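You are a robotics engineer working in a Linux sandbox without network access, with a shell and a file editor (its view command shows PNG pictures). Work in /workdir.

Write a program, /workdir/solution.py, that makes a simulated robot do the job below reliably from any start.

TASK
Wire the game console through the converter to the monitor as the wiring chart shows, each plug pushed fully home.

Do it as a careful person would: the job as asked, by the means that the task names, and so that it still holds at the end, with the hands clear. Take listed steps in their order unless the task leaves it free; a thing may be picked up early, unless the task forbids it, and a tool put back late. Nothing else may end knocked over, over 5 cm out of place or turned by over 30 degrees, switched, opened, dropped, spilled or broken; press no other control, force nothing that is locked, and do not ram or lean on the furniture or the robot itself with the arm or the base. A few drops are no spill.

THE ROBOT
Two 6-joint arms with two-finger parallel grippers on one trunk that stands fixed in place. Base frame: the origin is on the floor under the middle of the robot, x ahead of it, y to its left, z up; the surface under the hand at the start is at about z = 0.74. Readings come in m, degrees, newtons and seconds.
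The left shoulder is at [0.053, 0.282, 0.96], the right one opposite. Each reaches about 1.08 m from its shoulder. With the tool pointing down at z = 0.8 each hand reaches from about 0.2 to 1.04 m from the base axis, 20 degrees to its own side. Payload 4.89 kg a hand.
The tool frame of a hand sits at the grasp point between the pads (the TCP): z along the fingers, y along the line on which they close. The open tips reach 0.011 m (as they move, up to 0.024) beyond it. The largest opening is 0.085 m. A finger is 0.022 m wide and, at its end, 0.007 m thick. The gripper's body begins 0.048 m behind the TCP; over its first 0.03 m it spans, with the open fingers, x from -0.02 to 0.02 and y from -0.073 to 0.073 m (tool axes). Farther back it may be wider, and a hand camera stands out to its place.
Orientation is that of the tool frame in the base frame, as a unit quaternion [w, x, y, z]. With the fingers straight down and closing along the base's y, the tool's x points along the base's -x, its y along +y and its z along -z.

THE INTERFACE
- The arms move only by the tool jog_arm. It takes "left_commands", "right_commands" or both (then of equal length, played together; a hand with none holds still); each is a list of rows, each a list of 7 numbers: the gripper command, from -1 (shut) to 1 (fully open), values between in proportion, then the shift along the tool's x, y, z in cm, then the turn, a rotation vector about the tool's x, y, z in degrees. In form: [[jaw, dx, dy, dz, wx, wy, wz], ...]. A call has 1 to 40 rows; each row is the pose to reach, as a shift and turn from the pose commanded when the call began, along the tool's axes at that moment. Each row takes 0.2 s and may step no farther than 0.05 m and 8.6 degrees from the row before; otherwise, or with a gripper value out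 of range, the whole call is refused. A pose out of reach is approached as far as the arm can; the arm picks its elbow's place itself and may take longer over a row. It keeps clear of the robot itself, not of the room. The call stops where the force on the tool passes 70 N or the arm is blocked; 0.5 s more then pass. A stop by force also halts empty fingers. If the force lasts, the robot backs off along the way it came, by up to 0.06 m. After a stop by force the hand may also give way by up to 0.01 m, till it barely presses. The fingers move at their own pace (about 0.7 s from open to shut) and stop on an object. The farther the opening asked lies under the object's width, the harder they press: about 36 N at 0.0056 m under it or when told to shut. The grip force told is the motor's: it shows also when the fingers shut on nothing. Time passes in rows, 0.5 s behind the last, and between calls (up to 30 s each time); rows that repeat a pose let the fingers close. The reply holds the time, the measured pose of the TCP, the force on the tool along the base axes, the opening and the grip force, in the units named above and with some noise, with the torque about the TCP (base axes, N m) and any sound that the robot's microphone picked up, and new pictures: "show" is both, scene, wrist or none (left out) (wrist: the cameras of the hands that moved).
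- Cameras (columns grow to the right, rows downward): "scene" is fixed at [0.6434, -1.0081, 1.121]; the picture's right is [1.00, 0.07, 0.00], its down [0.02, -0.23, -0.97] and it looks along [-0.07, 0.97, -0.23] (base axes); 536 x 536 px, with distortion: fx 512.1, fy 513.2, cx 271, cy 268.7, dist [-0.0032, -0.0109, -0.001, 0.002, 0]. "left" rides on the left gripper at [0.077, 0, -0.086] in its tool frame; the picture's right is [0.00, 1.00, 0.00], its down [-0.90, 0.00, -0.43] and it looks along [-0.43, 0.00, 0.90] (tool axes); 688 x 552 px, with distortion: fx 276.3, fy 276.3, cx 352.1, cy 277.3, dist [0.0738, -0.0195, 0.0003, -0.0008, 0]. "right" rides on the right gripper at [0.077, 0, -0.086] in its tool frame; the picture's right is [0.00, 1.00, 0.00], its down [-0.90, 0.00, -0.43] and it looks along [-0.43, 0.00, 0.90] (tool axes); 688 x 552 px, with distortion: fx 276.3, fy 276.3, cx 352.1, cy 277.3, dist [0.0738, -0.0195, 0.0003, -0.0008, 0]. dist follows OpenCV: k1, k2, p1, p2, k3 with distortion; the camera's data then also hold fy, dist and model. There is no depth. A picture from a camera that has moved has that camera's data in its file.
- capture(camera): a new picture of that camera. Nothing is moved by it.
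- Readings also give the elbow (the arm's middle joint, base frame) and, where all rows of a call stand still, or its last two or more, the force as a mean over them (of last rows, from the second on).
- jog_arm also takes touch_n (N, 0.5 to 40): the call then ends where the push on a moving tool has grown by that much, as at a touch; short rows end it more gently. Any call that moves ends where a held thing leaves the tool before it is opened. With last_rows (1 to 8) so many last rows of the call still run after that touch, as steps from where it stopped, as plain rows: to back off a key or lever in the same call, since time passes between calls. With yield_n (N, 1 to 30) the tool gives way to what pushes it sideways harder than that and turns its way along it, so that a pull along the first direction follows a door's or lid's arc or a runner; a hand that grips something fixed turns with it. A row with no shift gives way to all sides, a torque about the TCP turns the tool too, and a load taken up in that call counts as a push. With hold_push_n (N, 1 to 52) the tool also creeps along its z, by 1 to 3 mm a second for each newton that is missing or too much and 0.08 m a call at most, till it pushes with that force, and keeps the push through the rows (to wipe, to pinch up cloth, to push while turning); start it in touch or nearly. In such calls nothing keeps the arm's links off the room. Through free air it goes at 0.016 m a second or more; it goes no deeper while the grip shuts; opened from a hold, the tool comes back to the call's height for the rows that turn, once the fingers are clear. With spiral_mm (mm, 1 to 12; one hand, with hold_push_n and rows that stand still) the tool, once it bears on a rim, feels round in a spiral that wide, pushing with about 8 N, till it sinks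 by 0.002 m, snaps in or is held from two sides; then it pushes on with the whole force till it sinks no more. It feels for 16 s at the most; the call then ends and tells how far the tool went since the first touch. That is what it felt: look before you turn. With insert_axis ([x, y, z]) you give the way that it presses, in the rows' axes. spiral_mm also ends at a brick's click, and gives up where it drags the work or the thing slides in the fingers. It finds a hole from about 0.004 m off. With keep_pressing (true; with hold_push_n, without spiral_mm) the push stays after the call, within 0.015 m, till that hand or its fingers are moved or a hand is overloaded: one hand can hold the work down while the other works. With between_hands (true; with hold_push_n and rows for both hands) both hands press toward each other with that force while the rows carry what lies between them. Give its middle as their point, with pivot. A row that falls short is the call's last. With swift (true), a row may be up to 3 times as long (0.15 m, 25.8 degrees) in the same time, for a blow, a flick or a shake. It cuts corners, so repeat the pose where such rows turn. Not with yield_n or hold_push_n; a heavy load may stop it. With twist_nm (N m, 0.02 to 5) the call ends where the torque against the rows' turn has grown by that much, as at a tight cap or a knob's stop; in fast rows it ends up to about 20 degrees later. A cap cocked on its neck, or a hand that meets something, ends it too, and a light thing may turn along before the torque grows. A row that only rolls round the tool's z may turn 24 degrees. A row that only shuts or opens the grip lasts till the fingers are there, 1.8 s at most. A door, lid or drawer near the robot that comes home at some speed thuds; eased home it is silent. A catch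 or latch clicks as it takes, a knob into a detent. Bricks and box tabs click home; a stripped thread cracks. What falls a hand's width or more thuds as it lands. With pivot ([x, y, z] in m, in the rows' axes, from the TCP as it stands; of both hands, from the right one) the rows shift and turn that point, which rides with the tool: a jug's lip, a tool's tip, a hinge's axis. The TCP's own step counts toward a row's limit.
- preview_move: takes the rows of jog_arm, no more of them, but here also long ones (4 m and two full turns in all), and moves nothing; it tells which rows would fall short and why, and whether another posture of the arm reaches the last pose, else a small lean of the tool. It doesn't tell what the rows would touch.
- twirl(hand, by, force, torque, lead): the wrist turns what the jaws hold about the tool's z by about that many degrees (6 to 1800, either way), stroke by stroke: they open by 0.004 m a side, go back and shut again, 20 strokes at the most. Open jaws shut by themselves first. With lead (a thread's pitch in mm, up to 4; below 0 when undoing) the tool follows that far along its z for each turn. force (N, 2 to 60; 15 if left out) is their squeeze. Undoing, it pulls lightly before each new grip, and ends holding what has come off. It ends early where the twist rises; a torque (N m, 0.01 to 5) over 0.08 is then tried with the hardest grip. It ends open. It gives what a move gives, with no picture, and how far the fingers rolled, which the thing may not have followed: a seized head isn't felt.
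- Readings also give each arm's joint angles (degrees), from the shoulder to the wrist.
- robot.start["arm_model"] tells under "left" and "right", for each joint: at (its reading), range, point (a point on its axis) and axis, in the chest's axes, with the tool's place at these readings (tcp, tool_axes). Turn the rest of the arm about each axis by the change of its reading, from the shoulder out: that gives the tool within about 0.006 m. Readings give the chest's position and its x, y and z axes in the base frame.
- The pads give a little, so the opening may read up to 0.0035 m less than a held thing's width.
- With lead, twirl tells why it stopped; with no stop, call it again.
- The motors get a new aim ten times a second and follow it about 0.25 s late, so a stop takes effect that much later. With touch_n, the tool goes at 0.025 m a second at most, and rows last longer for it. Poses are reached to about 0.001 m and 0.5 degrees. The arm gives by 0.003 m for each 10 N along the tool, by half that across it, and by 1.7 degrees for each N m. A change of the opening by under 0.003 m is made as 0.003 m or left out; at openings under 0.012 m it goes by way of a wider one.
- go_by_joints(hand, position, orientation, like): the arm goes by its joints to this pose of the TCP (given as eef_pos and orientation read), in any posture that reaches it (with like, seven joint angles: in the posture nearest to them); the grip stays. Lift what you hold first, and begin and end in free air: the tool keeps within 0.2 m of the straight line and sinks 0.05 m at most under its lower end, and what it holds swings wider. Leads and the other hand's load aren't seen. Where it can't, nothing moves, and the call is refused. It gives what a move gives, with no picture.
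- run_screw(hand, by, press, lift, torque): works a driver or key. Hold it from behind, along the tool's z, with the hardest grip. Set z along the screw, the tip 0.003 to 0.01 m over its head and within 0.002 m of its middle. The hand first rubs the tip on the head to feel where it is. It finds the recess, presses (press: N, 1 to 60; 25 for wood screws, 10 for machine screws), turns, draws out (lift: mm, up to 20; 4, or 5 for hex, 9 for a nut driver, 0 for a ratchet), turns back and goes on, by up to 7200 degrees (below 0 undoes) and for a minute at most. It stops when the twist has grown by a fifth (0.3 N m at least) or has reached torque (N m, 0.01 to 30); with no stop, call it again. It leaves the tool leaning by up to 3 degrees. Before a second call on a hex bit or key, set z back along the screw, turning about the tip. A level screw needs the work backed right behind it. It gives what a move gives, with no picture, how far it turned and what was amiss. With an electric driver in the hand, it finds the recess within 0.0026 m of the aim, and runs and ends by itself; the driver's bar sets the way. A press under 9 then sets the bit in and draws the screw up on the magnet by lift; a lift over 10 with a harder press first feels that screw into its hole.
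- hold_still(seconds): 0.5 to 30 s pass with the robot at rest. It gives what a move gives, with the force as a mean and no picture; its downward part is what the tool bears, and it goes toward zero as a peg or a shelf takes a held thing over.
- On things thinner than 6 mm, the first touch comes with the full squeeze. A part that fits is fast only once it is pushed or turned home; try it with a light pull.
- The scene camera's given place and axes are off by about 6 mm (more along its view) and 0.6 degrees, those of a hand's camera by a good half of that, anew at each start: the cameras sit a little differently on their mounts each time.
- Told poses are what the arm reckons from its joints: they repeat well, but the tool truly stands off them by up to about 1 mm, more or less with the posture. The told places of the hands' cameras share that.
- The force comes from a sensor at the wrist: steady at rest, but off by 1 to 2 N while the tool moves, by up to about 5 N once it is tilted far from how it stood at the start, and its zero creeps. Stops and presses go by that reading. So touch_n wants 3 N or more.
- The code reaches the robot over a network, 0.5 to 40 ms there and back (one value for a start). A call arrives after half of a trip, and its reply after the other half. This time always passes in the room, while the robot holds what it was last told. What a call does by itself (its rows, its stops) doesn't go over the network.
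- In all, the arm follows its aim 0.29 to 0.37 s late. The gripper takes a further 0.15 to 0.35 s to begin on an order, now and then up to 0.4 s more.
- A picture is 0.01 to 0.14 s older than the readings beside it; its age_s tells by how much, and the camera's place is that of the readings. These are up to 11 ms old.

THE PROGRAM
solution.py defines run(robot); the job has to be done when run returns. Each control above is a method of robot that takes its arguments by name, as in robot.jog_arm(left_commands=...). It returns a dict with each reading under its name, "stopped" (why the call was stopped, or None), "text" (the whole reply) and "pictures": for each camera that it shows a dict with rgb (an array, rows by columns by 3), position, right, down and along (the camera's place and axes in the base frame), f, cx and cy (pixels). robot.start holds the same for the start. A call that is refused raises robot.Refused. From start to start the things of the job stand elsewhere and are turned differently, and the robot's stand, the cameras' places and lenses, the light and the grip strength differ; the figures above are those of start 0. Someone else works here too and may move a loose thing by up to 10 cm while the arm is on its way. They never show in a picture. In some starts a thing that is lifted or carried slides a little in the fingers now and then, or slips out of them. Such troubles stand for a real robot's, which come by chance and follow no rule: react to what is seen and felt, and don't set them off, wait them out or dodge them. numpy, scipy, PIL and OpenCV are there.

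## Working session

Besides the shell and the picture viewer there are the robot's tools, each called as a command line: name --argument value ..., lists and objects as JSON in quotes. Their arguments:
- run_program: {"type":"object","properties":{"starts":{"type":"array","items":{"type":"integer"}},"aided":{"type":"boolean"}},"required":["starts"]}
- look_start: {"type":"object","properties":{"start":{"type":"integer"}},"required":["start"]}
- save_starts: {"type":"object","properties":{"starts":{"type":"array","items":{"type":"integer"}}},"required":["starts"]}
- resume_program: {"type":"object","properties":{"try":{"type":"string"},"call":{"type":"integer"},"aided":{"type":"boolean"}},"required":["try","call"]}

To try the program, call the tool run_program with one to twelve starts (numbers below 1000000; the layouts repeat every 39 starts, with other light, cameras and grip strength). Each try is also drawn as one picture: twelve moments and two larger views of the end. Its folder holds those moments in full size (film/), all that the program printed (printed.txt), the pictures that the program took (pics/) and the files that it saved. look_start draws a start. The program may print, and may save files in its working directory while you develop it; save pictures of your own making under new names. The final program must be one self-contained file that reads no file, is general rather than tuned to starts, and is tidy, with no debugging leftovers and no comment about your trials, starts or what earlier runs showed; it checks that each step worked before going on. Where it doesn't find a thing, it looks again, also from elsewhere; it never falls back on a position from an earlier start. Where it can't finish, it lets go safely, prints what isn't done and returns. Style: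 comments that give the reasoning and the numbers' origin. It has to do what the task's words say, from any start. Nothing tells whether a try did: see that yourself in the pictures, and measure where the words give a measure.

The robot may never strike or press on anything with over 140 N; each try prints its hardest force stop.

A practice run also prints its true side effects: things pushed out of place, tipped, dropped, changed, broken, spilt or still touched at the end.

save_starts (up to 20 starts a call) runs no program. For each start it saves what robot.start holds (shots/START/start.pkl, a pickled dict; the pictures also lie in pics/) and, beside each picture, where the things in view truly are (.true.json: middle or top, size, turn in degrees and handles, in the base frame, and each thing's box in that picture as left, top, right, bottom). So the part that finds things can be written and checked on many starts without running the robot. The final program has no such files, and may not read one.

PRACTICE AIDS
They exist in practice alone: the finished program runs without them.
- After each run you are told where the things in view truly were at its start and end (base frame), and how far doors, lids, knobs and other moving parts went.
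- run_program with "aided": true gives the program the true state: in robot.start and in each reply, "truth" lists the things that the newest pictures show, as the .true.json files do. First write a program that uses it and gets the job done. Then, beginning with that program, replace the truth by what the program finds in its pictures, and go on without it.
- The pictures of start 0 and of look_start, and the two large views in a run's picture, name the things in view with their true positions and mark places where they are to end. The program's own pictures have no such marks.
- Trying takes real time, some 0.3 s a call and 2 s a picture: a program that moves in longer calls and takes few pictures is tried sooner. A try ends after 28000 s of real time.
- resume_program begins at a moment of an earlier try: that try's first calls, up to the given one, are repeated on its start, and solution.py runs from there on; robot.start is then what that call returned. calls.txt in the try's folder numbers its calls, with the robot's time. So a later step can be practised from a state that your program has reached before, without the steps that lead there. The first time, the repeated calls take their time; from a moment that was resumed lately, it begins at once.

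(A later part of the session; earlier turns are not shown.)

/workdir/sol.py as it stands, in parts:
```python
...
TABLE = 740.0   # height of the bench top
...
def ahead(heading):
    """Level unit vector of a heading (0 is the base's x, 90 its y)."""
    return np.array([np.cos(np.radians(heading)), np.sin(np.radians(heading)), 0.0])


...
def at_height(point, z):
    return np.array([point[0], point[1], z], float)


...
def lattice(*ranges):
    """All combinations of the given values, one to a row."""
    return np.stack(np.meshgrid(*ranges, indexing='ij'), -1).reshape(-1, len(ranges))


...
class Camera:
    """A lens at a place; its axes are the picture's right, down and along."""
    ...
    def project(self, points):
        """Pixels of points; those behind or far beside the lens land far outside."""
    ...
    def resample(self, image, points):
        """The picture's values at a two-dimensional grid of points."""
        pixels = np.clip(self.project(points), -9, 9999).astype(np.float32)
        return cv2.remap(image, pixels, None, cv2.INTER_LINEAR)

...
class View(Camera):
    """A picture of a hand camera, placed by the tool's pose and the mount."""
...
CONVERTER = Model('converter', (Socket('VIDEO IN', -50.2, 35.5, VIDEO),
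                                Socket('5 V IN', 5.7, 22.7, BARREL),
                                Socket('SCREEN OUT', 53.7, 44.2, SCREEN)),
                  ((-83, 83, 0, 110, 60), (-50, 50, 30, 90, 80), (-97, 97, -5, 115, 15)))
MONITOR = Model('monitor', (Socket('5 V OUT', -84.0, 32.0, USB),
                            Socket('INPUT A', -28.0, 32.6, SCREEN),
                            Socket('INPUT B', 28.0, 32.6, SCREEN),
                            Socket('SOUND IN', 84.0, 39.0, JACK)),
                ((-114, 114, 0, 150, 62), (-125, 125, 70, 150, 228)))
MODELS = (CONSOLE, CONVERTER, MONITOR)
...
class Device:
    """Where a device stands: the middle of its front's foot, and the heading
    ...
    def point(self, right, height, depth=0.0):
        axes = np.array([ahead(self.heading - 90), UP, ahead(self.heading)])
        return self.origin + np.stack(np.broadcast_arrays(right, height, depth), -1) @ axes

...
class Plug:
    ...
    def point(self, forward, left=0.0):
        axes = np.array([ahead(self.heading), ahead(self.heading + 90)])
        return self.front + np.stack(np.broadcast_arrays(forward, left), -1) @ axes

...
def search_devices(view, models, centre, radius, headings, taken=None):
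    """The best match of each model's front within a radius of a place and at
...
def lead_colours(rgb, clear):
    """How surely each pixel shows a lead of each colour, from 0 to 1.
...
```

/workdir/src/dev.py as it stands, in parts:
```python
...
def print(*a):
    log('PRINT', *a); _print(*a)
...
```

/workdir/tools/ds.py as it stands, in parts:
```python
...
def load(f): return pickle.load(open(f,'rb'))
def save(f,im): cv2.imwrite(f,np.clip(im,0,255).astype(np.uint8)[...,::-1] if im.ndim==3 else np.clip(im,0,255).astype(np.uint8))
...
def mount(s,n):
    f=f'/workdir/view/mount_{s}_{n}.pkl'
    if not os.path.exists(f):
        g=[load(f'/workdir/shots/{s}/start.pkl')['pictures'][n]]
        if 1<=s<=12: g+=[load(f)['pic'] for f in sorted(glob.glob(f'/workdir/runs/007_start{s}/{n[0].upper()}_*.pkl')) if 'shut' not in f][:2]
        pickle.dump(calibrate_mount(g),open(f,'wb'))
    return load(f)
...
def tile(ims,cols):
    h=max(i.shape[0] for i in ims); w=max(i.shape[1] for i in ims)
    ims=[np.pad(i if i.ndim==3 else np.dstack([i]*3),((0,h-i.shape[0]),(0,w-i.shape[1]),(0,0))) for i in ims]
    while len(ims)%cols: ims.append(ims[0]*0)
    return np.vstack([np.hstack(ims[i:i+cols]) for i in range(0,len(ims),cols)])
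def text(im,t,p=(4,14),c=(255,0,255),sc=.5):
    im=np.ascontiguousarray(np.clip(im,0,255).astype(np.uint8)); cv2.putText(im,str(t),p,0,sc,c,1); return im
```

View /workdir/view/a.png

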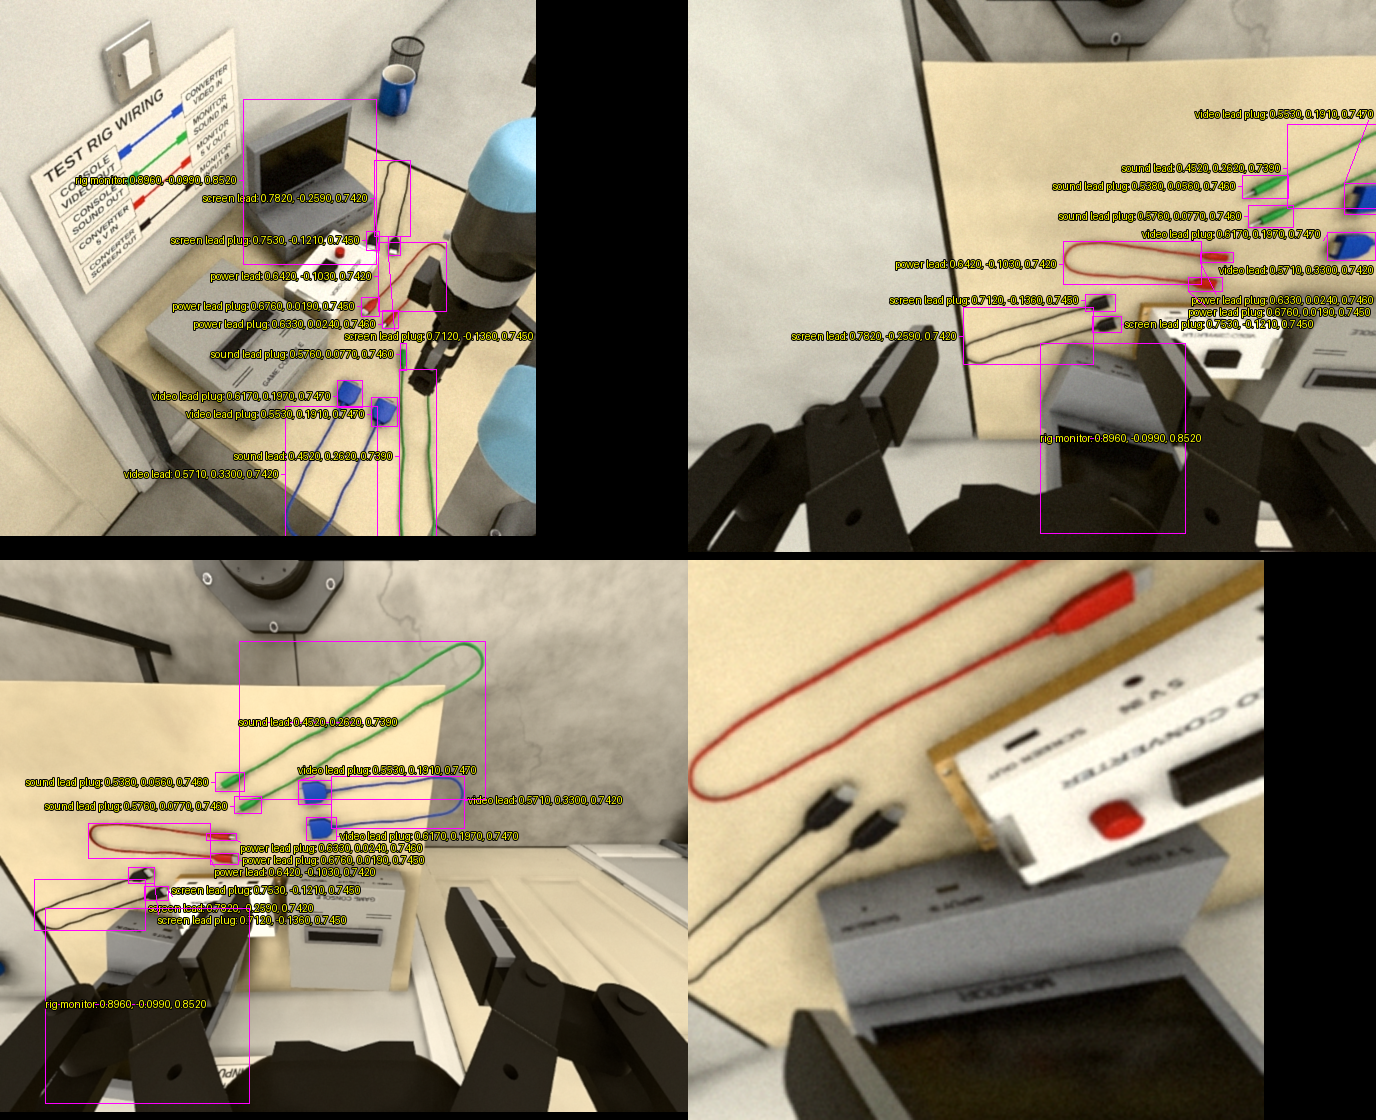

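```bash
cd /workdir; grep -v "fit_device  -> <[a-z]* .*s0.[0-6]" runs/008_start30/log.txt | cut -c1-210 | sed 's/  */ /g' | head -150
```

```text
[1 t4] jog l 15 P[380.3, 428.5, 1140.3] h1.4 l-0.1 F [0.6, -0.3, 0.1] w 85.2 
[2 t6] jog r 9 P[428.5, -337.3, 1010.2] h20.1 l24.7 F [0.2, 0.2, 0.9] w 85.2 
[3 t7] jog r 2 {'show': 'wrist'} P[428.6, -337.3, 1010.2] h20.0 l24.8 F [0.1, 0.2, 0.9] w 85.2 
[3 t7] VIEW 0 look_from
[3 t7] fit_device -> <console [523.1, -151.3] h-5.5 s0.94 v1.00>
[3 t7] fit_device -> <converter [509.3, -376.3] h0.1 s0.96 v1.00>
[3 t7] fit_device -> <monitor [640.9, -522.4] h-1.1 s0.92 v1.00>
[3 t7] search_devices -> <console [523.1, -151.3] h-5.5 s0.94 v1.00> <converter [509.3, -376.3] h0.1 s0.96 v1.00> <monitor [640.9, -522.4] h-1.1 s0.92 v1.00>
[4 t14] jog r 6 P[323.4, -419.1, 1009.1] h17.4 l10.4 F [0.3, 0.1, -0.5] w 85.2 
[5 t15] jog r 2 {'show': 'wrist'} P[323.4, -419.1, 1009.1] h17.4 l10.4 F [0.3, 0.1, -0.5] w 85.2 
[5 t15] VIEW 1 look_from
[5 t15] note_plugs ( view1) -> (<sound [311.7, -531.7] h-70 s0.87> <sound [266.7, -540.8] h-73 s0.87> <round power [360.0, -364.2] h116 s0.86> <flat power [397.8, -343.5] h118 s0.85> <video [415.1, -208.9] h-89
[5 t15] choose_plug ( converter SCREEN OUT) -> <screen [537.2, -545.9] h123 s0.80>
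[5 t15] plan ( <screen [537.2, -545.9] h123 s0.80> converter SCREEN OUT) -> (right H(screen l0 [-15.0, 0.0, 19.7]))
[6 t22] jog r 18 P[526.6, -529.2, 830.3] h123.0 l-0.1 F [-0.2, 0.5, 1.2] w 30.8 
[7 t23] jog r 2 {'show': 'wrist'} P[526.6, -529.2, 830.5] h123.0 l-0.1 F [-0.3, 0.5, 1.2] w 30.8 
[7 t23] VIEW 2 inspect
[7 t23] note_plugs ( view2) -> (<screen [535.6, -544.8] h124 s0.93> <screen [572.3, -520.5] h124 s0.91> <sound [264.2, -539.4] h-74 s0.86> <sound [310.7, -532.2] h-69 s0.58>)
[7 t23] inspect ( <screen [537.2, -545.9] h123 s0.80> H(screen l0 [-15.0, 0.0, 19.7])) -> (<screen [535.6, -544.8] h124 s0.93> view2)
[7 t23] landing ( <screen [535.6, -544.8] h124 s0.93> view2 H(screen l0 [-15.0, 0.0, 19.7])) -> (-15.00 0.00 31)
[8 t26] jog r 5 P[544.2, -557.2, 781.5] h123.9 l0.2 F [-0.0, -0.7, 0.9] w 30.8 
[9 t28] jog r 6 {'touch_n': 8.0} P[544.0, -557.1, 765.4] h123.9 l-0.2 F [-0.1, -0.3, 0.1] w 30.8 
[10 t29] jog r 1 P[544.0, -557.1, 765.3] h123.9 l-0.2 F [-0.1, -0.3, 0.2] w 21.2 
[10 t29] pick ( <screen [537.2, -545.9] h123 s0.80> H(screen l0 [-15.0, 0.0, 19.7])) -> H(screen l0 [-15.0, 0.0, 19.7])
[11 t34] jog r 21 P[464.1, -430.5, 839.1] h0.5 l11.9 F [0.7, 0.5, 0.6] w 21.2 
[12 t35] jog r 2 {'show': 'wrist'} P[464.1, -430.5, 839.1] h0.5 l11.9 F [0.8, 0.3, 0.7] w 21.2 
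[12 t35] VIEW 3 insert
[12 t35] held_offset ( view3 H(screen l0 [-15.0, 0.0, 19.7])) -> (0.57 0.42)
[12 t35] fit_device -> <converter [510.7, -376.1] h0.7 s0.71 v0.85>
[13 t37] jog r 4 P[480.9, -430.1, 794.0] h0.5 l-0.0 F [0.4, 0.4, 0.2] w 21.2 
[14 t41] jog r 17 {'touch_n': 22.0} P[496.0, -429.8, 793.6] h0.5 l-1.3 F [-1.1, 1.2, 0.3] w 21.2 stopped in row 17 (right hand): the force on the tool changed by as much as was asked; the commanded pose now l
[14 t41] push ( H(screen l0 [-15.0, 0.0, 19.7]) P[496.4, -430.0, 794.0] h0.7 l0.0) -> True
[14 t41] insert ( H(screen l0 [-15.0, 0.0, 19.7]) converter SCREEN OUT) -> True
[15 t42] jog r 1 P[496.0, -429.9, 793.6] h0.5 l-1.3 F [0.1, 0.7, 0.2] w 30.8 
[16 t44] jog r 4 P[493.2, -430.3, 823.5] h0.5 l-1.3 F [-0.1, 0.0, -0.5] w 30.8 
[16 t44] choose_plug ( monitor INPUT B) -> <screen [572.3, -520.5] h124 s0.91>
[16 t44] plan ( <screen [572.3, -520.5] h124 s0.91> monitor INPUT B) -> (right H(screen l0 [-15.0, 0.0, 19.7]))
[17 t45] jog r 2 P[493.3, -430.3, 849.9] h0.5 l-1.3 F [0.4, 0.2, 0.0] w 30.8 
[18 t49] jog r 20 P[560.9, -503.3, 830.1] h124.2 l-0.2 F [0.3, -0.3, 0.7] w 30.8 
[19 t50] jog r 2 {'show': 'wrist'} P[561.0, -503.3, 830.2] h124.1 l-0.3 F [0.2, -0.4, 0.8] w 30.8 
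[19 t50] VIEW 4 inspect
[19 t50] note_plugs ( view4) -> (<screen [595.3, -512.3] h26 s0.90> <sound [265.1, -539.0] h-74 s0.88> <sound [309.7, -530.1] h-73 s0.87> <sound [260.8, -497.6] h85 s0.55>)
[20 t53] jog r 2 P[561.2, -503.5, 850.4] h124.1 l-0.3 F [-0.2, -0.3, 0.0] w 30.8 
[21 t57] jog r 17 P[613.3, -503.4, 829.9] h26.2 l-0.1 F [0.4, 0.3, -0.2] w 30.8 
[22 t58] jog r 2 {'show': 'wrist'} P[613.3, -503.5, 830.0] h26.2 l-0.1 F [0.4, 0.2, -0.3] w 30.8 
[22 t58] VIEW 5 inspect
[22 t58] note_plugs ( view5) -> (<screen [595.8, -512.8] h25 s0.93>)
[22 t58] inspect ( <screen [572.3, -520.5] h124 s0.91> H(screen l0 [-15.0, 0.0, 19.7])) -> (<screen [595.8, -512.8] h25 s0.93> view5)
[22 t58] landing ( <screen [595.8, -512.8] h25 s0.93> view5 H(screen l0 [-15.0, 0.0, 19.7])) -> (-15.00 0.00 31)
[23 t60] jog r 5 P[582.3, -519.2, 781.5] h24.8 l-0.1 F [0.7, 0.3, 0.2] w 30.8 
[24 t62] jog r 6 {'touch_n': 8.0} P[582.6, -519.2, 765.0] h24.8 l-0.1 F [0.2, -0.1, 1.0] w 30.8 
[25 t63] jog r 1 P[582.5, -519.2, 765.0] h24.8 l0.4 F [0.3, -0.1, 0.8] w 20.8 
[25 t63] pick ( <screen [572.3, -520.5] h124 s0.91> H(screen l0 [-15.0, 0.0, 19.7])) -> H(screen l0 [-14.7, 0.0, 19.6])
[26 t65] jog r 8 P[595.0, -549.0, 838.3] h-0.8 l11.8 F [0.6, 0.4, -0.5] w 20.8 
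[27 t66] jog r 2 {'show': 'wrist'} P[595.0, -548.9, 838.3] h-0.8 l11.8 F [0.5, 0.5, -0.6] w 20.8 
[27 t66] VIEW 6 insert
[27 t66] held_offset ( view6 H(screen l0 [-14.7, 0.0, 19.6])) -> (0.53 -0.60)
[28 t68] jog r 4 P[610.4, -549.9, 794.2] h-1.4 l0.2 F [1.3, 0.6, 0.3] w 20.8 
[29 t69] jog r 2 P[611.3, -549.6, 794.2] h-0.9 l-0.0 F [0.3, -0.5, 0.5] w 20.8 
[30 t70] jog r 2 P[610.7, -549.9, 794.1] h-1.4 l-0.5 F [0.0, -0.8, 0.3] w 20.8 
[31 t74] jog r 17 {'touch_n': 22.0} P[627.6, -550.5, 793.4] h-1.1 l-0.7 F [-15.5, 0.4, 2.0] w 20.8 {'heard': 'snap'}
[31 t74] push ( H(screen l0 [-14.7, 0.0, 19.6]) P[625.7, -550.1, 793.9] h-1.1 l0.0) -> True
[31 t74] insert ( H(screen l0 [-14.7, 0.0, 19.6]) monitor INPUT B) -> True
[32 t75] jog r 2 P[627.6, -550.5, 793.4] h-1.1 l-0.6 F [-11.9, -1.0, 0.8] w 20.8 
[33 t77] jog r 1 P[627.5, -550.6, 793.5] h-1.1 l-0.6 F [1.1, -0.6, -0.9] w 30.8 
[34 t79] jog r 4 P[627.2, -550.1, 823.7] h-1.3 l0.3 F [1.3, 0.2, -0.7] w 30.8 
[34 t79] choose_plug ( converter 5 V IN) -> <round power [360.0, -364.2] h116 s0.86>
[34 t79] plan ( <round power [360.0, -364.2] h116 s0.86> converter 5 V IN) -> (right H(round power l0 [-15.0, 0.0, 19.8]))
[35 t80] jog r 2 P[627.4, -550.1, 850.0] h-1.3 l0.3 F [0.7, -0.3, 0.0] w 30.8 
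[36 t85] jog r 19 P[350.1, -347.7, 831.3] h116.4 l0.1 F [-0.4, 0.4, 0.9] w 20.8 
[37 t86] jog r 2 {'show': 'wrist'} P[350.2, -347.7, 831.3] h116.2 l0.1 F [-0.4, 0.3, 0.9] w 20.8 
[37 t86] VIEW 7 inspect
[37 t86] note_plugs ( view7) -> (<round power [358.8, -363.9] h117 s0.93> <flat power [397.9, -343.4] h117 s0.93> <video [478.5, -211.3] h-91 s0.81> <sound [306.1, -520.6] h-75 s0.68> <sound [263.8, -532.6] h-7
[37 t86] inspect ( <round power [360.0, -364.2] h116 s0.86> H(round power l0 [-15.0, 0.0, 19.8])) -> (<round power [358.8, -363.9] h117 s0.93> view7)
[37 t86] landing ( <round power [358.8, -363.9] h117 s0.93> view7 H(round power l0 [-15.0, 0.0, 19.8])) -> (-15.00 0.00 21.30)
[38 t89] jog r 5 P[366.3, -377.1, 781.2] h116.9 l0.0 F [0.1, -0.7, -0.1] w 20.8 
[39 t91] jog r 5 {'touch_n': 8.0} P[365.5, -377.4, 765.4] h116.9 l0.0 F [0.0, -0.4, -0.2] w 20.8 
[40 t92] jog r 1 P[365.6, -377.3, 765.4] h116.9 l0.0 F [0.1, -0.7, -0.1] w 12.0 
[40 t92] pick ( <round power [360.0, -364.2] h116 s0.86> H(round power l0 [-15.0, 0.0, 19.8])) -> H(round power l0 [-15.0, -0.0, 19.8])
[41 t97] jog r 20 P[464.9, -382.0, 839.1] h0.9 l12.4 F [0.4, 0.3, 0.0] w 12.0 
[42 t98] jog r 2 {'show': 'wrist'} P[464.8, -382.0, 839.0] h0.9 l12.4 F [0.7, 0.3, 0.1] w 12.0 
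[42 t98] VIEW 8 insert
[42 t98] held_offset ( view8 H(round power l0 [-15.0, -0.0, 19.8])) -> (0.49 -0.16)
[42 t98] fit_device -> <converter [510.0, -376.3] h-0.1 s0.94 v0.76>
[43 t100] jog r 4 P[478.3, -381.7, 794.2] h-0.1 l-0.3 F [0.3, -0.8, 0.6] w 12.0 
[44 t101] jog r 2 P[478.8, -382.1, 794.2] h0.0 l0.5 F [0.9, 0.2, 0.3] w 12.0 
[45 t102] jog r 2 P[479.2, -382.3, 794.3] h0.0 l-0.3 F [1.1, -0.7, 0.2] w 12.0 
[46 t106] jog r 17 {'touch_n': 22.0} P[496.1, -381.9, 793.6] h-0.2 l-1.0 F [-0.6, -0.6, -0.7] w 12.0 stopped in row 17 (right hand): the force on the tool changed by as much as was asked; the commanded pose n
[46 t106] push ( H(round power l0 [-15.0, -0.0, 19.8]) P[495.0, -381.9, 794.1] h-0.1 l0.0) -> True
[46 t106] insert ( H(round power l0 [-15.0, -0.0, 19.8]) converter 5 V IN) -> True
[47 t107] jog r 1 P[496.0, -382.0, 793.6] h-0.2 l-1.0 F [-0.2, -0.0, 0.1] w 21.2 
[48 t109] jog r 4 P[493.0, -381.7, 823.0] h-0.2 l-1.0 F [0.8, 0.3, -0.8] w 21.2 
[48 t109] choose_plug ( monitor 5 V OUT) -> <flat power [397.9, -343.4] h117 s0.93>
[48 t109] plan ( <flat power [397.9, -343.4] h117 s0.93> monitor 5 V OUT) -> (right H(flat power l0 [-15.0, 0.0, 20.4]))
[49 t110] jog r 2 P[493.0, -381.8, 850.2] h-0.2 l-1.0 F [-0.1, 0.3, 0.6] w 21.2 
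[50 t115] jog r 19 P[389.3, -325.5, 830.5] h117.0 l-0.2 F [-0.2, -0.4, 0.5] w 27.2 
[51 t116] jog r 2 {'show': 'wrist'} P[389.2, -325.6, 830.5] h117.0 l-0.2 F [-0.5, -0.4, 0.6] w 27.2 
[51 t116] VIEW 9 inspect
[51 t116] note_plugs ( view9) -> (<flat power [398.5, -342.1] h115 s0.94> <video [478.3, -210.9] h-91 s0.84>)
[51 t116] inspect ( <flat power [397.9, -343.4] h117 s0.93> H(flat power l0 [-15.0, 0.0, 20.4])) -> (<flat power [398.5, -342.1] h115 s0.94> view9)
[51 t116] landing ( <flat power [398.5, -342.1] h115 s0.94> view9 H(flat power l0 [-15.0, 0.0, 20.4])) -> (-15.00 0.00 27)
[52 t119] jog r 5 P[404.4, -355.6, 781.2] h115.1 l0.1 F [-0.8, 0.5, 0.1] w 27.2 
[53 t121] jog r 5 {'touch_n': 8.0} P[405.5, -355.3, 765.6] h115.1 l0.1 F [-0.6, 0.1, 0.4] w 27.2 
[54 t122] jog r 1 P[405.5, -355.3, 765.6] h115.1 l0.1 F [-0.7, -0.0, 0.5] w 17.2 
[54 t122] pick ( <flat power [397.9, -343.4] h117 s0.93> H(flat power l0 [-15.0, 0.0, 20.4])) -> H(flat power l0 [-14.9, 0.0, 20.6])
[55 t127] jog r 21 P[596.2, -437.8, 840.3] h-1.0 l12.3 F [0.7, 0.0, 0.3] w 16.8 
[56 t128] jog r 2 {'show': 'wrist'} P[596.1, -437.9, 840.3] h-1.0 l12.3 F [1.0, -0.2, 0.3] w 16.8 
[56 t128] VIEW 10 insert
[56 t128] held_offset ( view10 H(flat power l0 [-14.9, 0.0, 20.6])) -> (0.53 0.17)
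[56 t128] fit_device -> <monitor [641.6, -522.7] h-1.2 s0.97 v0.74>
[57 t130] jog r 4 P[602.3, -438.4, 823.4] h-1.3 l6.3 F [0.7, 0.5, 2.2] w 16.8 stopped in row 3 (right hand): the force on the tool passed its limit at 70 N (the readings are from after the stop); the command
[58 t131] jog r 2 P[608.4, -438.4, 822.4] h-0.9 l-0.3 F [-0.6, -0.0, 3.7] w 16.8 stopped in row 2 (right hand): the force on the tool passed its limit at 77 N (the readings are from after the stop); the comm
[59 t132] jog r 2 P[609.5, -438.7, 822.3] h-0.9 l-0.3 F [-2.3, 0.2, 5.5] w 16.8 stopped in row 2 (right hand): the force on the tool passed its limit at 75 N (the readings are from after the stop); the comma
[60 t134] jog r 27 {'touch_n': 22.0} P[613.9, -438.6, 822.2] h-0.9 l-0.6 F [0.7, 0.2, 1.5] w 16.8 stopped in row 9 (right hand): the force on the tool changed by as much as was asked; the commanded pose now l
[61 t136] jog r 7 P[614.0, -438.8, 822.1] h-0.8 l-0.5 F [-1.7, 1.2, 5.0] w 16.8 stopped in row 7 (right hand): the force on the tool passed its limit at 72 N (the readings are from after the stop); the comma
[62 t138] jog r 2 P[613.8, -438.8, 822.0] h-0.9 l-0.3 F [-19.4, -0.9, 63.3] w 16.8 {'stops so far': '4, the hardest at 77 N'}
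[63 t138] jog r 2 P[613.9, -438.8, 822.0] h-0.9 l-0.5 F [-11.1, 0.2, 37.6] w 16.8 stopped in row 2 (right hand): the force on the tool passed its limit at 93 N (the readings are from after the stop); the com
[64 t147] jog r 5 {'hold_push_n': 26.0, 'spiral_mm': 5.0, 'insert_axis': [-1.0, -0.01, -0.01]} P[694.7, -441.5, 830.5] h-3.4 l7.5 F [-0.1, 0.2, 0.4] w 16.8 {'the right tool went since the first touch': [0.08
[64 t147] stops so far: 5, the hardest at 93 N
[64 t147] push ( H(flat power l0 [-14.9, 0.0, 20.6]) P[628.5, -438.4, 794.9] h-1.2 l0.0) -> False
[64 t147] insert ( H(flat power l0 [-14.9, 0.0, 20.6]) monitor 5 V OUT) -> False
[65 t150] jog r 13 P[626.4, -436.7, 804.0] h-3.6 l7.4 F [1.9, 4.1, 12.5] w 16.8 {'stops so far': '5, the hardest at 93 N'}
[66 t152] jog r 1 P[626.5, -436.8, 803.9] h-3.5 l7.4 F [0.6, 0.2, 0.6] w 27.6 {'stops so far': '5, the hardest at 93 N'}
[67 t153] jog r 4 P[624.7, -436.9, 811.8] h-3.4 l7.5 F [0.6, -0.3, 1.2] w 27.6 stopped in row 4 (right hand): the force on the tool passed its limit at 70 N (the readings are from after the stop); the comman
[67 t153] PRINT monitor 5 V OUT: the plug did not go in
[68 t154] jog r 2 P[624.8, -437.0, 849.1] h-3.4 l7.6 F [0.3, -0.3, -0.6] w 27.6 {'stops so far': '6, the hardest at 93 N'}
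[69 t157] jog r 11 P[324.0, -419.2, 1010.4] h17.5 l10.1 F [0.3, 0.1, 0.0] w 85.2 {'stops so far': '6, the hardest at 93 N'}
[70 t158] jog r 2 {'show': 'wrist'} P[324.1, -419.2, 1010.4] h17.5 l10.1 F [0.2, 0.0, 0.0] w 85.2 {'stops so far': '6, the hardest at 93 N'}
[70 t158] VIEW 11 look_from
[70 t158] note_plugs ( view11) -> (<sound [266.2, -540.7] h-73 s0.88> <sound [311.1, -531.7] h-71 s0.87> <video [415.0, -209.0] h-90 s0.82> <video [479.5, -211.1] h-89 s0.73> <screen [163.3, -343.1] h-157 s0.56
[71 t162] jog r 8 P[310.3, -244.6, 949.8] h17.8 l9.8 F [0.7, -0.8, 0.1] w 85.2 {'stops so far': '6, the hardest at 93 N'}
[72 t163] jog r 2 {'show': 'wrist'} P[310.3, -244.8, 949.8] h17.8 l9.9 F [0.7, -1.1, 0.3] w 85.2 {'stops so far': '6, the hardest at 93 N'}
[72 t163] VIEW 12 look_from
[72 t163] note_plugs ( view12) -> (<video [478.9, -211.4] h-92 s0.90> <video [415.0, -209.4] h-90 s0.89> <sound [310.4, -529.5] h-71 s0.81>)
[73 t168] jog r 11 P[414.2, -569.7, 949.4] h17.8 l9.9 F [0.5, -0.4, 0.3] w 85.2 {'stops so far': '6, the hardest at 93 N'}
[74 t169] jog r 2 {'show': 'wrist'} P[414.4, -569.6, 949.5] h17.8 l9.9 F [0.4, -0.2, 0.3] w 85.2 {'stops so far': '6, the hardest at 93 N'}
[74 t169] VIEW 13 look_from
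[74 t169] note_plugs ( view13) -> (<sound [310.6, -530.6] h-71 s0.84> <video [413.9, -208.2] h-92 s0.79> <video [478.8, -210.2] h-90 s0.76> <sound [266.9, -539.6] h-73 s0.62>)
[75 t174] jog r 16 P[170.5, -719.9, 1139.4] h-69.8 l-0.0 F [0.6, 0.3, 0.3] w 85.2 {'stops so far': '6, the hardest at 93 N'}
[76 t178] jog l 22 P[240.1, -117.6, 1018.4] h-1.5 l6.9 F [0.1, 0.3, -0.2] w 85.2 {'stops so far': '6, the hardest at 93 N'}
[77 t179] jog l 7 P[240.4, -117.4, 1018.4] h-1.4 l6.9 F [0.4, 0.3, -0.2] w 85.2 {'stops so far': '6, the hardest at 93 N'}
[78 t180] jog l 2 {'show': 'wrist'} P[240.4, -117.4, 1018.4] h-1.4 l6.9 F [0.1, 0.2, 0.0] w 85.2 {'stops so far': '6, the hardest at 93 N'}
[78 t180] VIEW 14 look_from
[78 t180] note_plugs ( view14) -> (<video [414.3, -210.0] h-92 s0.91> <video [477.8, -212.3] h-93 s0.87> <sound [311.8, -530.0] h-71 s0.86> <sound [267.9, -540.3] h-73 s0.86> <sound [209.7, -154.4] h99 s0.51> <
[79 t186] jog l 16 P[377.7, 428.7, 1139.8] h1.6 l0.5 F [0.4, -0.5, -0.1] w 85.2 {'stops so far': '6, the hardest at 93 N'}
[80 t190] jog r 18 P[255.7, -567.6, 969.7] h37.7 l9.7 F [-0.3, -0.9, 0.5] w 85.2 {'stops so far': '6, the hardest at 93 N'}
[81 t191] jog r 2 {'show': 'wrist'} P[255.7, -567.6, 969.7] h37.7 l9.7 F [-0.3, -0.9, 0.6] w 85.2 {'stops so far': '6, the hardest at 93 N'}
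[81 t191] VIEW 15 look_from
[81 t191] note_plugs ( view15) -> (<sound [310.8, -530.1] h-69 s0.89> <sound [266.1, -539.3] h-72 s0.86> <video [478.6, -209.1] h-90 s0.74>)
[82 t194] jog r 13 P[262.4, -512.0, 969.8] h41.5 l9.7 F [0.4, -0.5, 0.0] w 85.2 {'stops so far': '6, the hardest at 93 N'}
```

```bash
cd /workdir; python -c "
from tools.ds import *
ims=[cv2.imread(f'runs/008_start30/v0{i:02d}.png')[...,::-1] for i in (0,3,10,11)]
save('view/a.png',tile(ims,2))
"; grep -n "reply\|heard" src/p5_job.py; sed -n '/\[14 t41\]/p' runs/008_start30/log.txt | head -1
```

```text
357:        snapped = 'snap' in str(arm.reply.get('heard'))
363:            snapped = 'snap' in str(arm.reply.get('heard'))
[14 t41]   jog r 17 {'touch_n': 22.0} P[496.0, -429.8, 793.6] h0.5 l-1.3 F [-1.1, 1.2, 0.3] w 21.2 stopped in row 17 (right hand): the force on the tool changed by as much as was asked; the commanded pose now lies on the row's li {'heard': 'snap', 'stopped in row 17 (right hand)': "the force on the tool changed by as much as was asked; the commanded pose now lies on the row's line, as far along as the tool got"}
```

View /workdir/view/a.png

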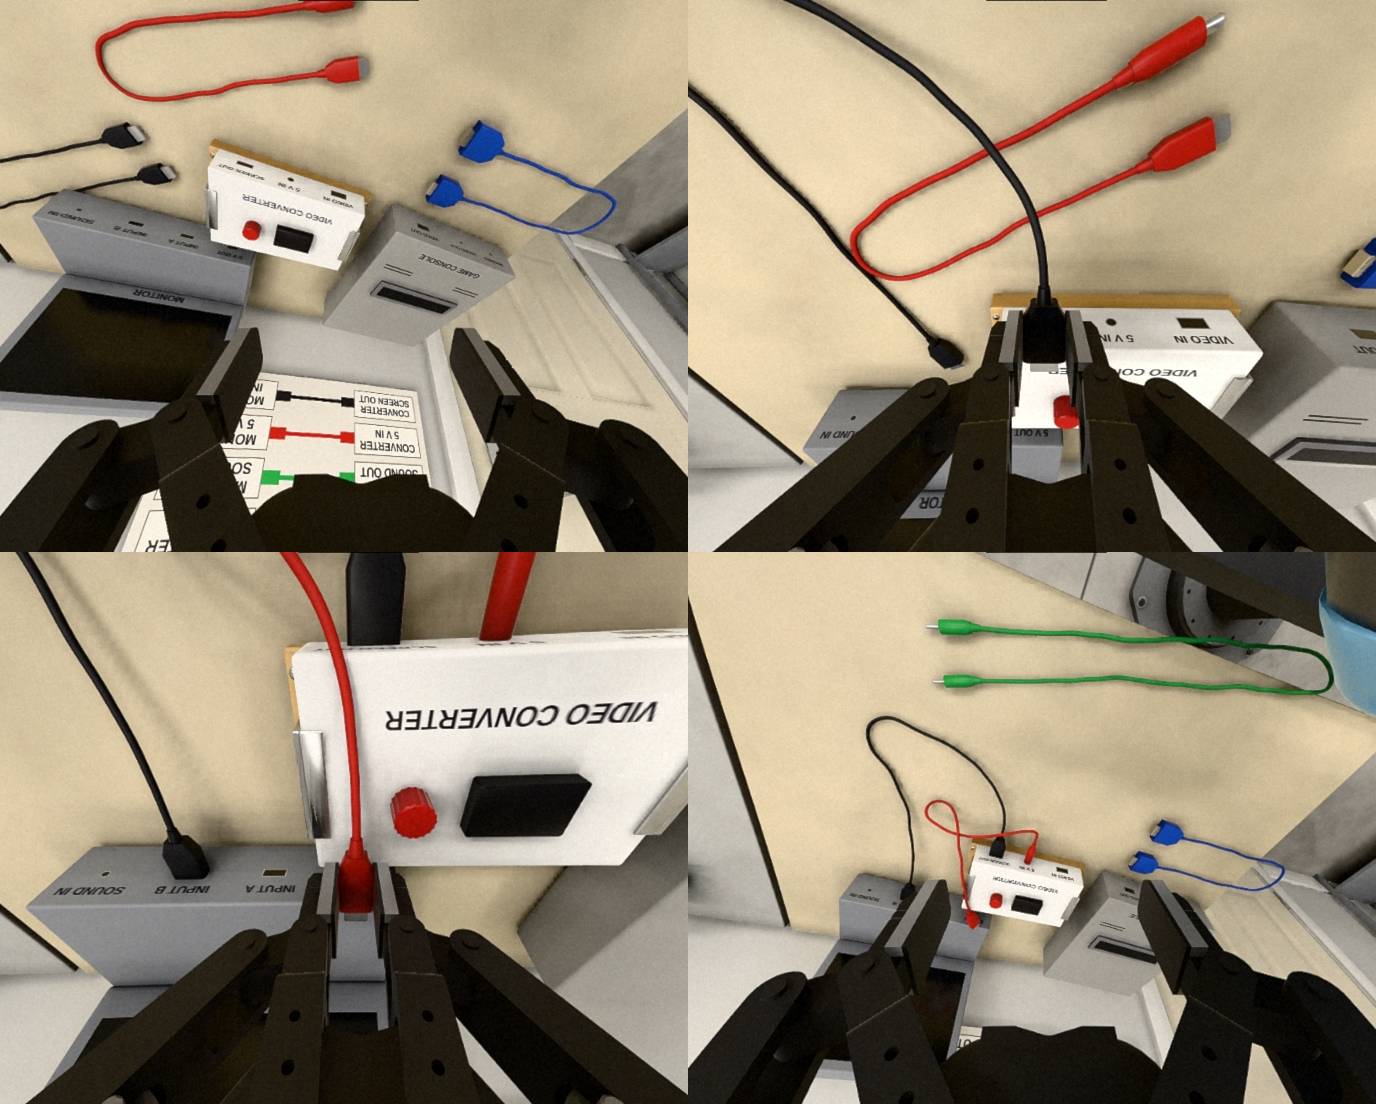

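```bash
cd /workdir; cat > tools/t11.py <<'E'
from ds import *
from multiprocessing import Pool
TR=load('view/TR.pkl')
def tru(s,n,k):
    t=[t for t in TR[s] if t['name']==n]
    return (at_height(np.array(t[0]['centre'])*1000,TABLE)-k*ahead(t[0]['yaw']+90),t[0]['yaw']+90) if t else None
def one(s):
    st=load(f'shots/{s}/start.pkl'); best=None
    m=tru(s,'rig monitor',75); c=tru(s,'game console',125)
    ref=(m[0]+c[0])/2 if m and c else (m[0]+200*ahead(m[1]+90) if m else c[0]+200*ahead(c[1]-90))
    h=(c or m)[1]
    for n in ('left','right','scene'):
        pic=st['pictures'][n]
        if n=='scene':
            v=Camera(pic,np.array(pic['position'])*1000,np.array([pic['right'],pic['down'],pic['along']]).T)
            v.rgb=pic['rgb'].astype(np.float32); v.clear=np.ones(v.shape,bool); v.colours=lead_colours(v.rgb,v.clear)
        else:
            v=View(pic,np.array(st[n+'_eef_pos'])*1000,Rotation.from_quat(np.roll(st[n+'_orientation'],-1)).as_matrix(),mount(s,n),85.2)
        d=search_devices(v,[CONVERTER],ref,130,np.arange(h-14,h+15,2))[CONVERTER]
        if best is None or d.score*min(1,.4+d.shown)>best[0].score*min(1,.4+best[0].shown): best=(d,n)
    return s,best,m,c
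if __name__=='__main__':
    out={}
    for s,(d,n),m,c in Pool(2).map(one,range(39)):
        rel=lambda t:None if t is None else (np.round([(t[0]-d.origin)@ahead(d.heading-90),(t[0]-d.origin)@ahead(d.heading)]).astype(int).tolist(),round(t[1]-d.heading))
        print(s,n[0],np.round(d.origin[:2]).astype(int).tolist(),round(d.heading,1),round(d.score,2),round(d.shown,1),'mon',rel(m),'con',rel(c))
        out[s]=(d.origin,d.heading,d.score,m,c)
    pickle.dump(out,open('view/DEV.pkl','wb'))
E
PYTHONPATH=tools python tools/t11.py
```

```text
Traceback (most recent call last):
  File "/workdir/tools/t11.py", line 1, in <module>
    from ds import *
  File "/workdir/tools/ds.py", line 2, in <module>
    from sol import *
  File "/workdir/sol.py", line 9, in <module>
    import cv2
ModuleNotFoundError: No module named 'cv2'
```

```bash
cd /workdir; echo $PYTHONPATH; python tools/t11.py
```

```text
0 r [697, 24] 45.1 0.95 1.0 mon None con ([-219, -31], 4)
1 r [733, -82] 44.8 0.97 0.6 mon None con ([-219, 12], -2)
2 r [662, 59] 45.1 0.94 1.0 mon None con ([-220, 9], 2)
3 r [696, 95] 45.1 0.96 0.7 mon None con ([-208, -6], 4)
4 r [697, 165] 44.9 0.97 0.9 mon None con ([-211, 7], 4)
5 r [768, 24] 44.9 0.96 0.4 mon None con ([-221, 21], 4)
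6 r [733, 59] 45.0 0.96 0.6 mon None con ([-212, 6], 4)
7 r [769, 24] 45.0 0.95 1.0 mon None con ([-210, 28], 2)
8 r [697, 24] 45.0 0.96 1.0 mon ([231, 14], -8) con ([-210, 11], 5)
9 r [696, 23] 45.0 0.94 1.0 mon None con ([-217, 6], 0)
10 r [661, 59] 45.1 0.96 1.0 mon None con ([-212, -2], 0)
11 r [732, -82] 45.1 0.95 1.0 mon None con ([-222, 28], -12)
12 r [697, -47] 45.0 0.95 1.0 mon None con ([-219, -3], 2)
13 r [662, 130] 45.1 0.95 1.0 mon ([235, 15], -5) con ([-212, -3], -1)
14 l [877, 11] -77.9 0.69 0.5 mon ([69, 72], 59) con None
15 r [696, 23] 45.0 0.98 0.6 mon None con ([-210, 30], -1)
16 r [698, 24] 45.0 0.96 0.6 mon None con ([-214, -13], 3)
17 r [698, -46] 45.2 0.95 1.0 mon None con ([-223, -8], 3)
18 r [698, 25] 45.1 0.96 0.9 mon None con ([-216, -1], 0)
19 s [722, 56] 45.6 0.96 1.0 mon None con ([-205, -8], 2)
20 r [698, 23] 44.9 0.95 0.9 mon None con ([-213, 43], 0)
21 r [663, 60] 45.2 0.95 1.0 mon None con ([-216, 30], -1)
22 r [698, 24] 45.1 0.94 1.0 mon ([224, 7], -3) con ([-223, 22], -10)
23 r [661, 61] 45.4 0.94 1.0 mon None con ([-208, 46], 4)
24 r [698, 24] 45.1 0.95 1.0 mon ([176, 53], -36) con ([-209, 37], 2)
25 r [698, 25] 45.1 0.97 0.6 mon None con ([-221, 8], -7)
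26 s [720, 12] -0.0 0.94 1.0 mon ([224, -22], -2) con ([-229, -17], -3)
27 r [768, 23] 45.0 0.96 1.0 mon None con ([-218, 27], -6)
28 r [733, -11] 45.1 0.96 1.0 mon None con ([-213, -15], -1)
29 r [771, 97] 45.1 0.96 0.6 mon None con ([-219, 27], 4)
30 r [510, -377] 0.0 0.93 1.0 mon ([146, 132], -1) con ([-227, 15], -6)
31 r [733, 131] 45.4 0.97 0.5 mon None con ([-214, 3], -1)
32 r [661, 59] 45.0 0.97 0.9 mon None con ([-215, 1], 0)
33 r [698, 25] 45.1 0.97 0.9 mon ([228, -14], -3) con ([-216, 14], -4)
34 r [501, -383] -0.1 0.92 1.0 mon ([226, 31], -2) con ([-223, 8], 0)
35 r [697, 24] 45.0 0.97 0.6 mon None con ([-211, 15], 5)
36 s [720, -96] 45.5 0.93 1.0 mon None con ([-216, -8], 2)
37 r [510, -377] -0.1 0.95 1.0 mon ([234, -11], 6) con ([-218, 6], 0)
38 r [697, 94] 45.0 0.96 1.0 mon None con ([-217, 18], -3)
```

```bash
cd /workdir; python -c "
from tools.ds import *
TR=load('view/TR.pkl'); D=load('view/DEV.pkl')
import collections
print(collections.Counter(t['name'] for s in TR for t in TR[s]))
for s in range(39):
    o,h=D[s][:2]
    if s==14: o,h=np.array([711,24.3,740]),0
    for t in TR[s]:
        if 'monitor' in t['name']:
            p=at_height(np.array(t['centre'])*1000,TABLE)-75*ahead(t['yaw']+90)
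            print(s,t['name'],np.round([(p-o)@ahead(h-90),(p-o)@ahead(h)]),round(t['yaw']+90-h),t.get('size'))
"
```

```text
Counter({'video lead plug': 78, 'sound lead plug': 78, 'power lead plug': 78, 'screen lead plug': 78, 'video lead': 39, 'sound lead': 39, 'power lead': 39, 'screen lead': 39, 'game console': 38, 'light switch rocker': 36, 'door lever': 27, 'rig monitor': 10})
8 rig monitor [231.  14.] -8 [0.228, 0.15, 0.225]
13 rig monitor [235.  15.] -5 [0.228, 0.15, 0.225]
14 rig monitor [ 99. 114.] -19 [0.228, 0.15, 0.225]
22 rig monitor [224.   7.] -3 [0.228, 0.15, 0.225]
24 rig monitor [176.  53.] -36 [0.228, 0.15, 0.225]
26 rig monitor [224. -22.] -2 [0.228, 0.15, 0.225]
30 rig monitor [146. 132.] -1 [0.228, 0.15, 0.225]
33 rig monitor [228. -14.] -3 [0.228, 0.15, 0.225]
34 rig monitor [226.  31.] -2 [0.228, 0.15, 0.225]
37 rig monitor [234. -11.] 6 [0.228, 0.15, 0.225]
```

```bash
cd /workdir; cat > tools/t12.py <<'E'
from ds import *
D=load('view/DEV.pkl')
ims=[]
for s in range(39):
    o,h=D[s][:2]
    if s==14: o,h=np.array([711,24.3,740]),0
    st=load(f'shots/{s}/start.pkl'); n='right'; pic=st['pictures'][n]
    v=View(pic,np.array(st[n+'_eef_pos'])*1000,Rotation.from_quat(np.roll(st[n+'_orientation'],-1)).as_matrix(),mount(s,n),85.2)
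    r,d=np.meshgrid(np.arange(-150,400,2.4),np.arange(250,-200,-2.4))
    dev=Device(CONVERTER,o,h)
    ims.append(text(v.resample(v.rgb,dev.point(r,30,d)),s))
save('view/a.png',tile(ims,7))
E
python tools/t12.py
```

```text
(no output)
```

View /workdir/view/a.png

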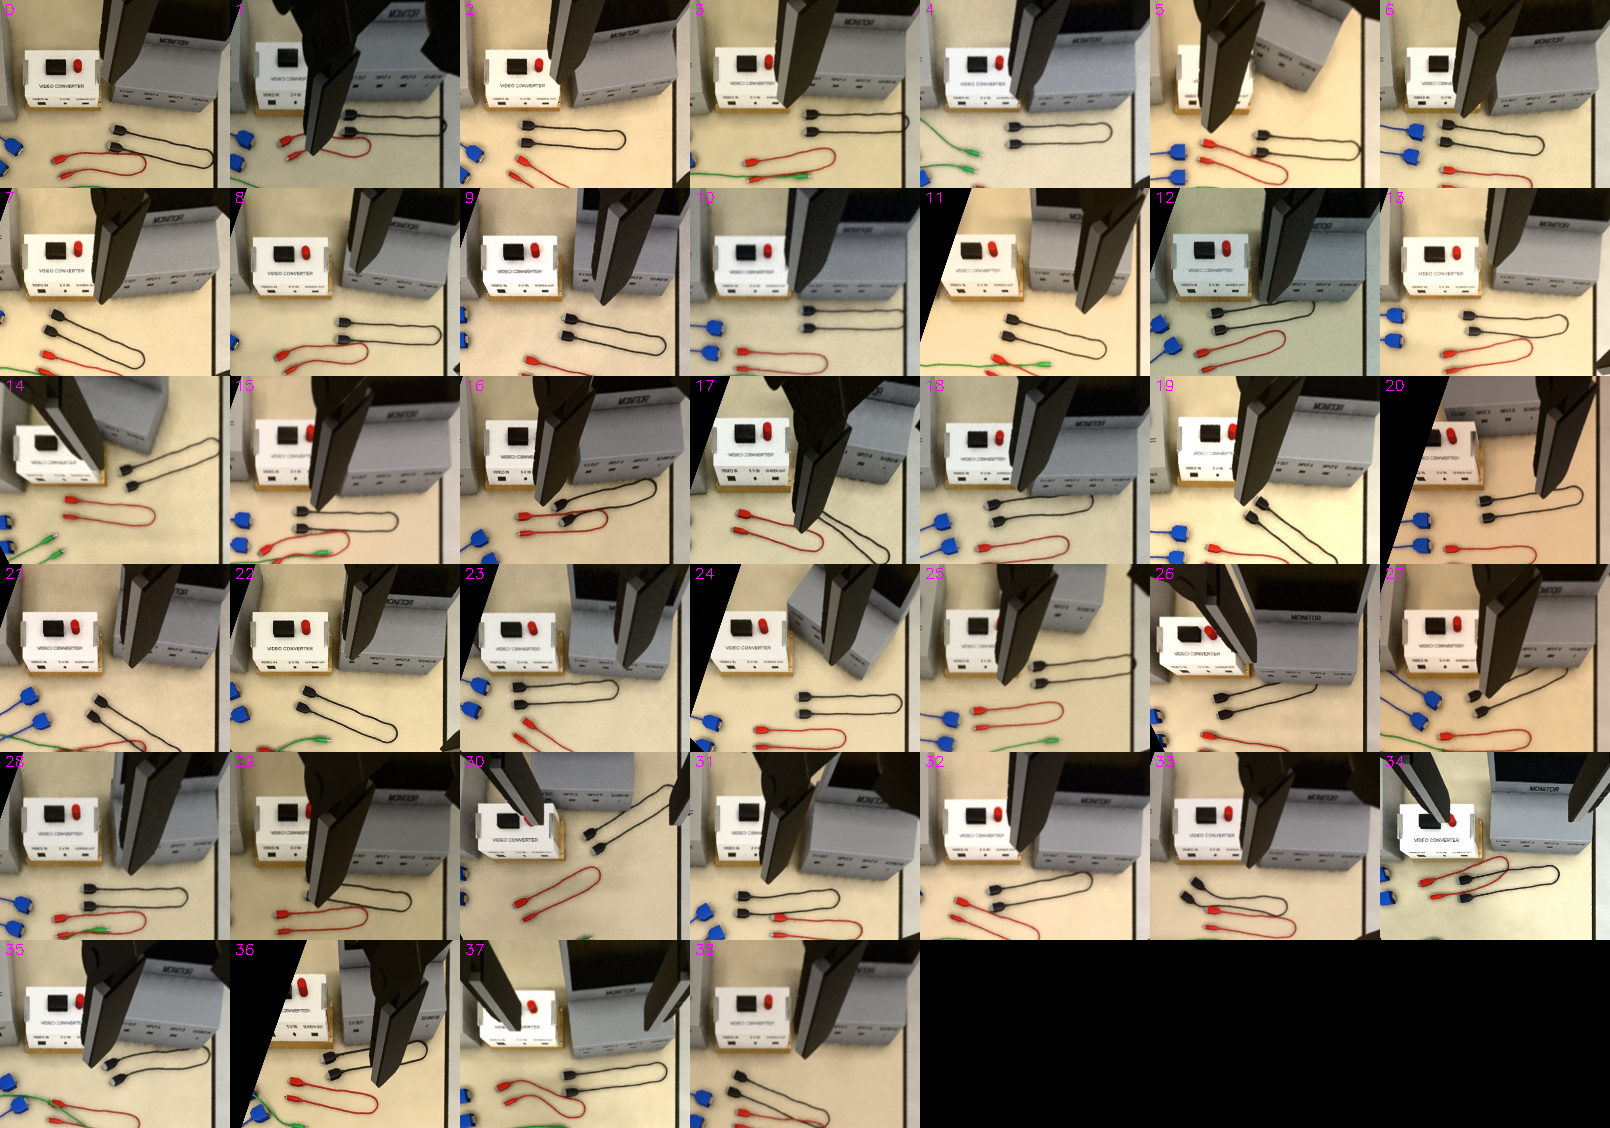

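```bash
cd /workdir; cat >> tools/ds.py <<'E'
BY={m.name:m for m in MODELS}
def runview(run,i):
    d=load(f'/workdir/runs/{run}/views.pkl')[i]
    pic=dict(d['pic'],rgb=cv2.imread(f'/workdir/runs/{run}/v{i:03d}.png')[...,::-1])
    v=View(pic,d['tcp'],d['axes'],d['mount'],d['w']); v.d=d; v.n=i
    v.devices={BY[n]:Device(BY[n],o,h) for n,o,h in d['devices']}
    return v
def wire(im,v,c,col=(255,0,255),k=1):
    for i in range(8):
        for b in (1,2,4):
            if not i&b:
                p=v.project(c[i]+np.linspace(0,1,12)[:,None]*(c[i|b]-c[i]))
                cv2.polylines(im,[np.round(((p+.5)*k-.5)*8).astype(np.int32)],False,col,1,cv2.LINE_AA,3)
def big(v,k): return np.ascontiguousarray(cv2.resize(v.rgb,None,fx=k,fy=k,interpolation=cv2.INTER_CUBIC).clip(0,255).astype(np.uint8))
E
cat > tools/t13.py <<'E'
from ds import *
MB=[(-114,114,0,150,0,62),(-114,114,95,120,62,225)]
CB=[(-83,83,0,100,8,62),(-97,97,-5,105,0,8),(-25,20,55,85,62,70),(32,48,62,78,62,78)]
def draw(run,i,devs,box,k=2.4):
    v=runview(run,i); im=big(v,k)
    for d,B in zip(devs,(CB,MB)):
        for l,r,f,b,z0,z1 in B: wire(im,v,d.point(*lattice([l,r],[z0,z1],[f,b]).T),k=k)
    x0,y0,x1,y1=[int(k*t) for t in box]; return im[y0:y1,x0:x1]
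D30=[Device(CONVERTER,np.array([509.8,-376.3,740]),0),Device(MONITOR,np.array([641.3,-522.6,740]),-1.1)]
D0=[Device(CONVERTER,np.array([696.5,23.4,740]),45),Device(MONITOR,np.array([865.8,-134.5,740]),38.5)]
D14=[Device(CONVERTER,np.array([711,24.3,740]),0),Device(MONITOR,np.array([825.3,-74.7,740]),-19)]
ims=[draw('008_start30',0,D30,(0,120,400,440),2),draw('008_start30',10,D30,(0,50,688,552),1.2),draw('008_start0',2,D0,(0,100,400,500),1.6),draw('008_start14',5,D14,(330,180,688,470),2.2)]
save('view/a.png',tile(ims,2))
E
python tools/t13.py
```

```text
(no output)
```

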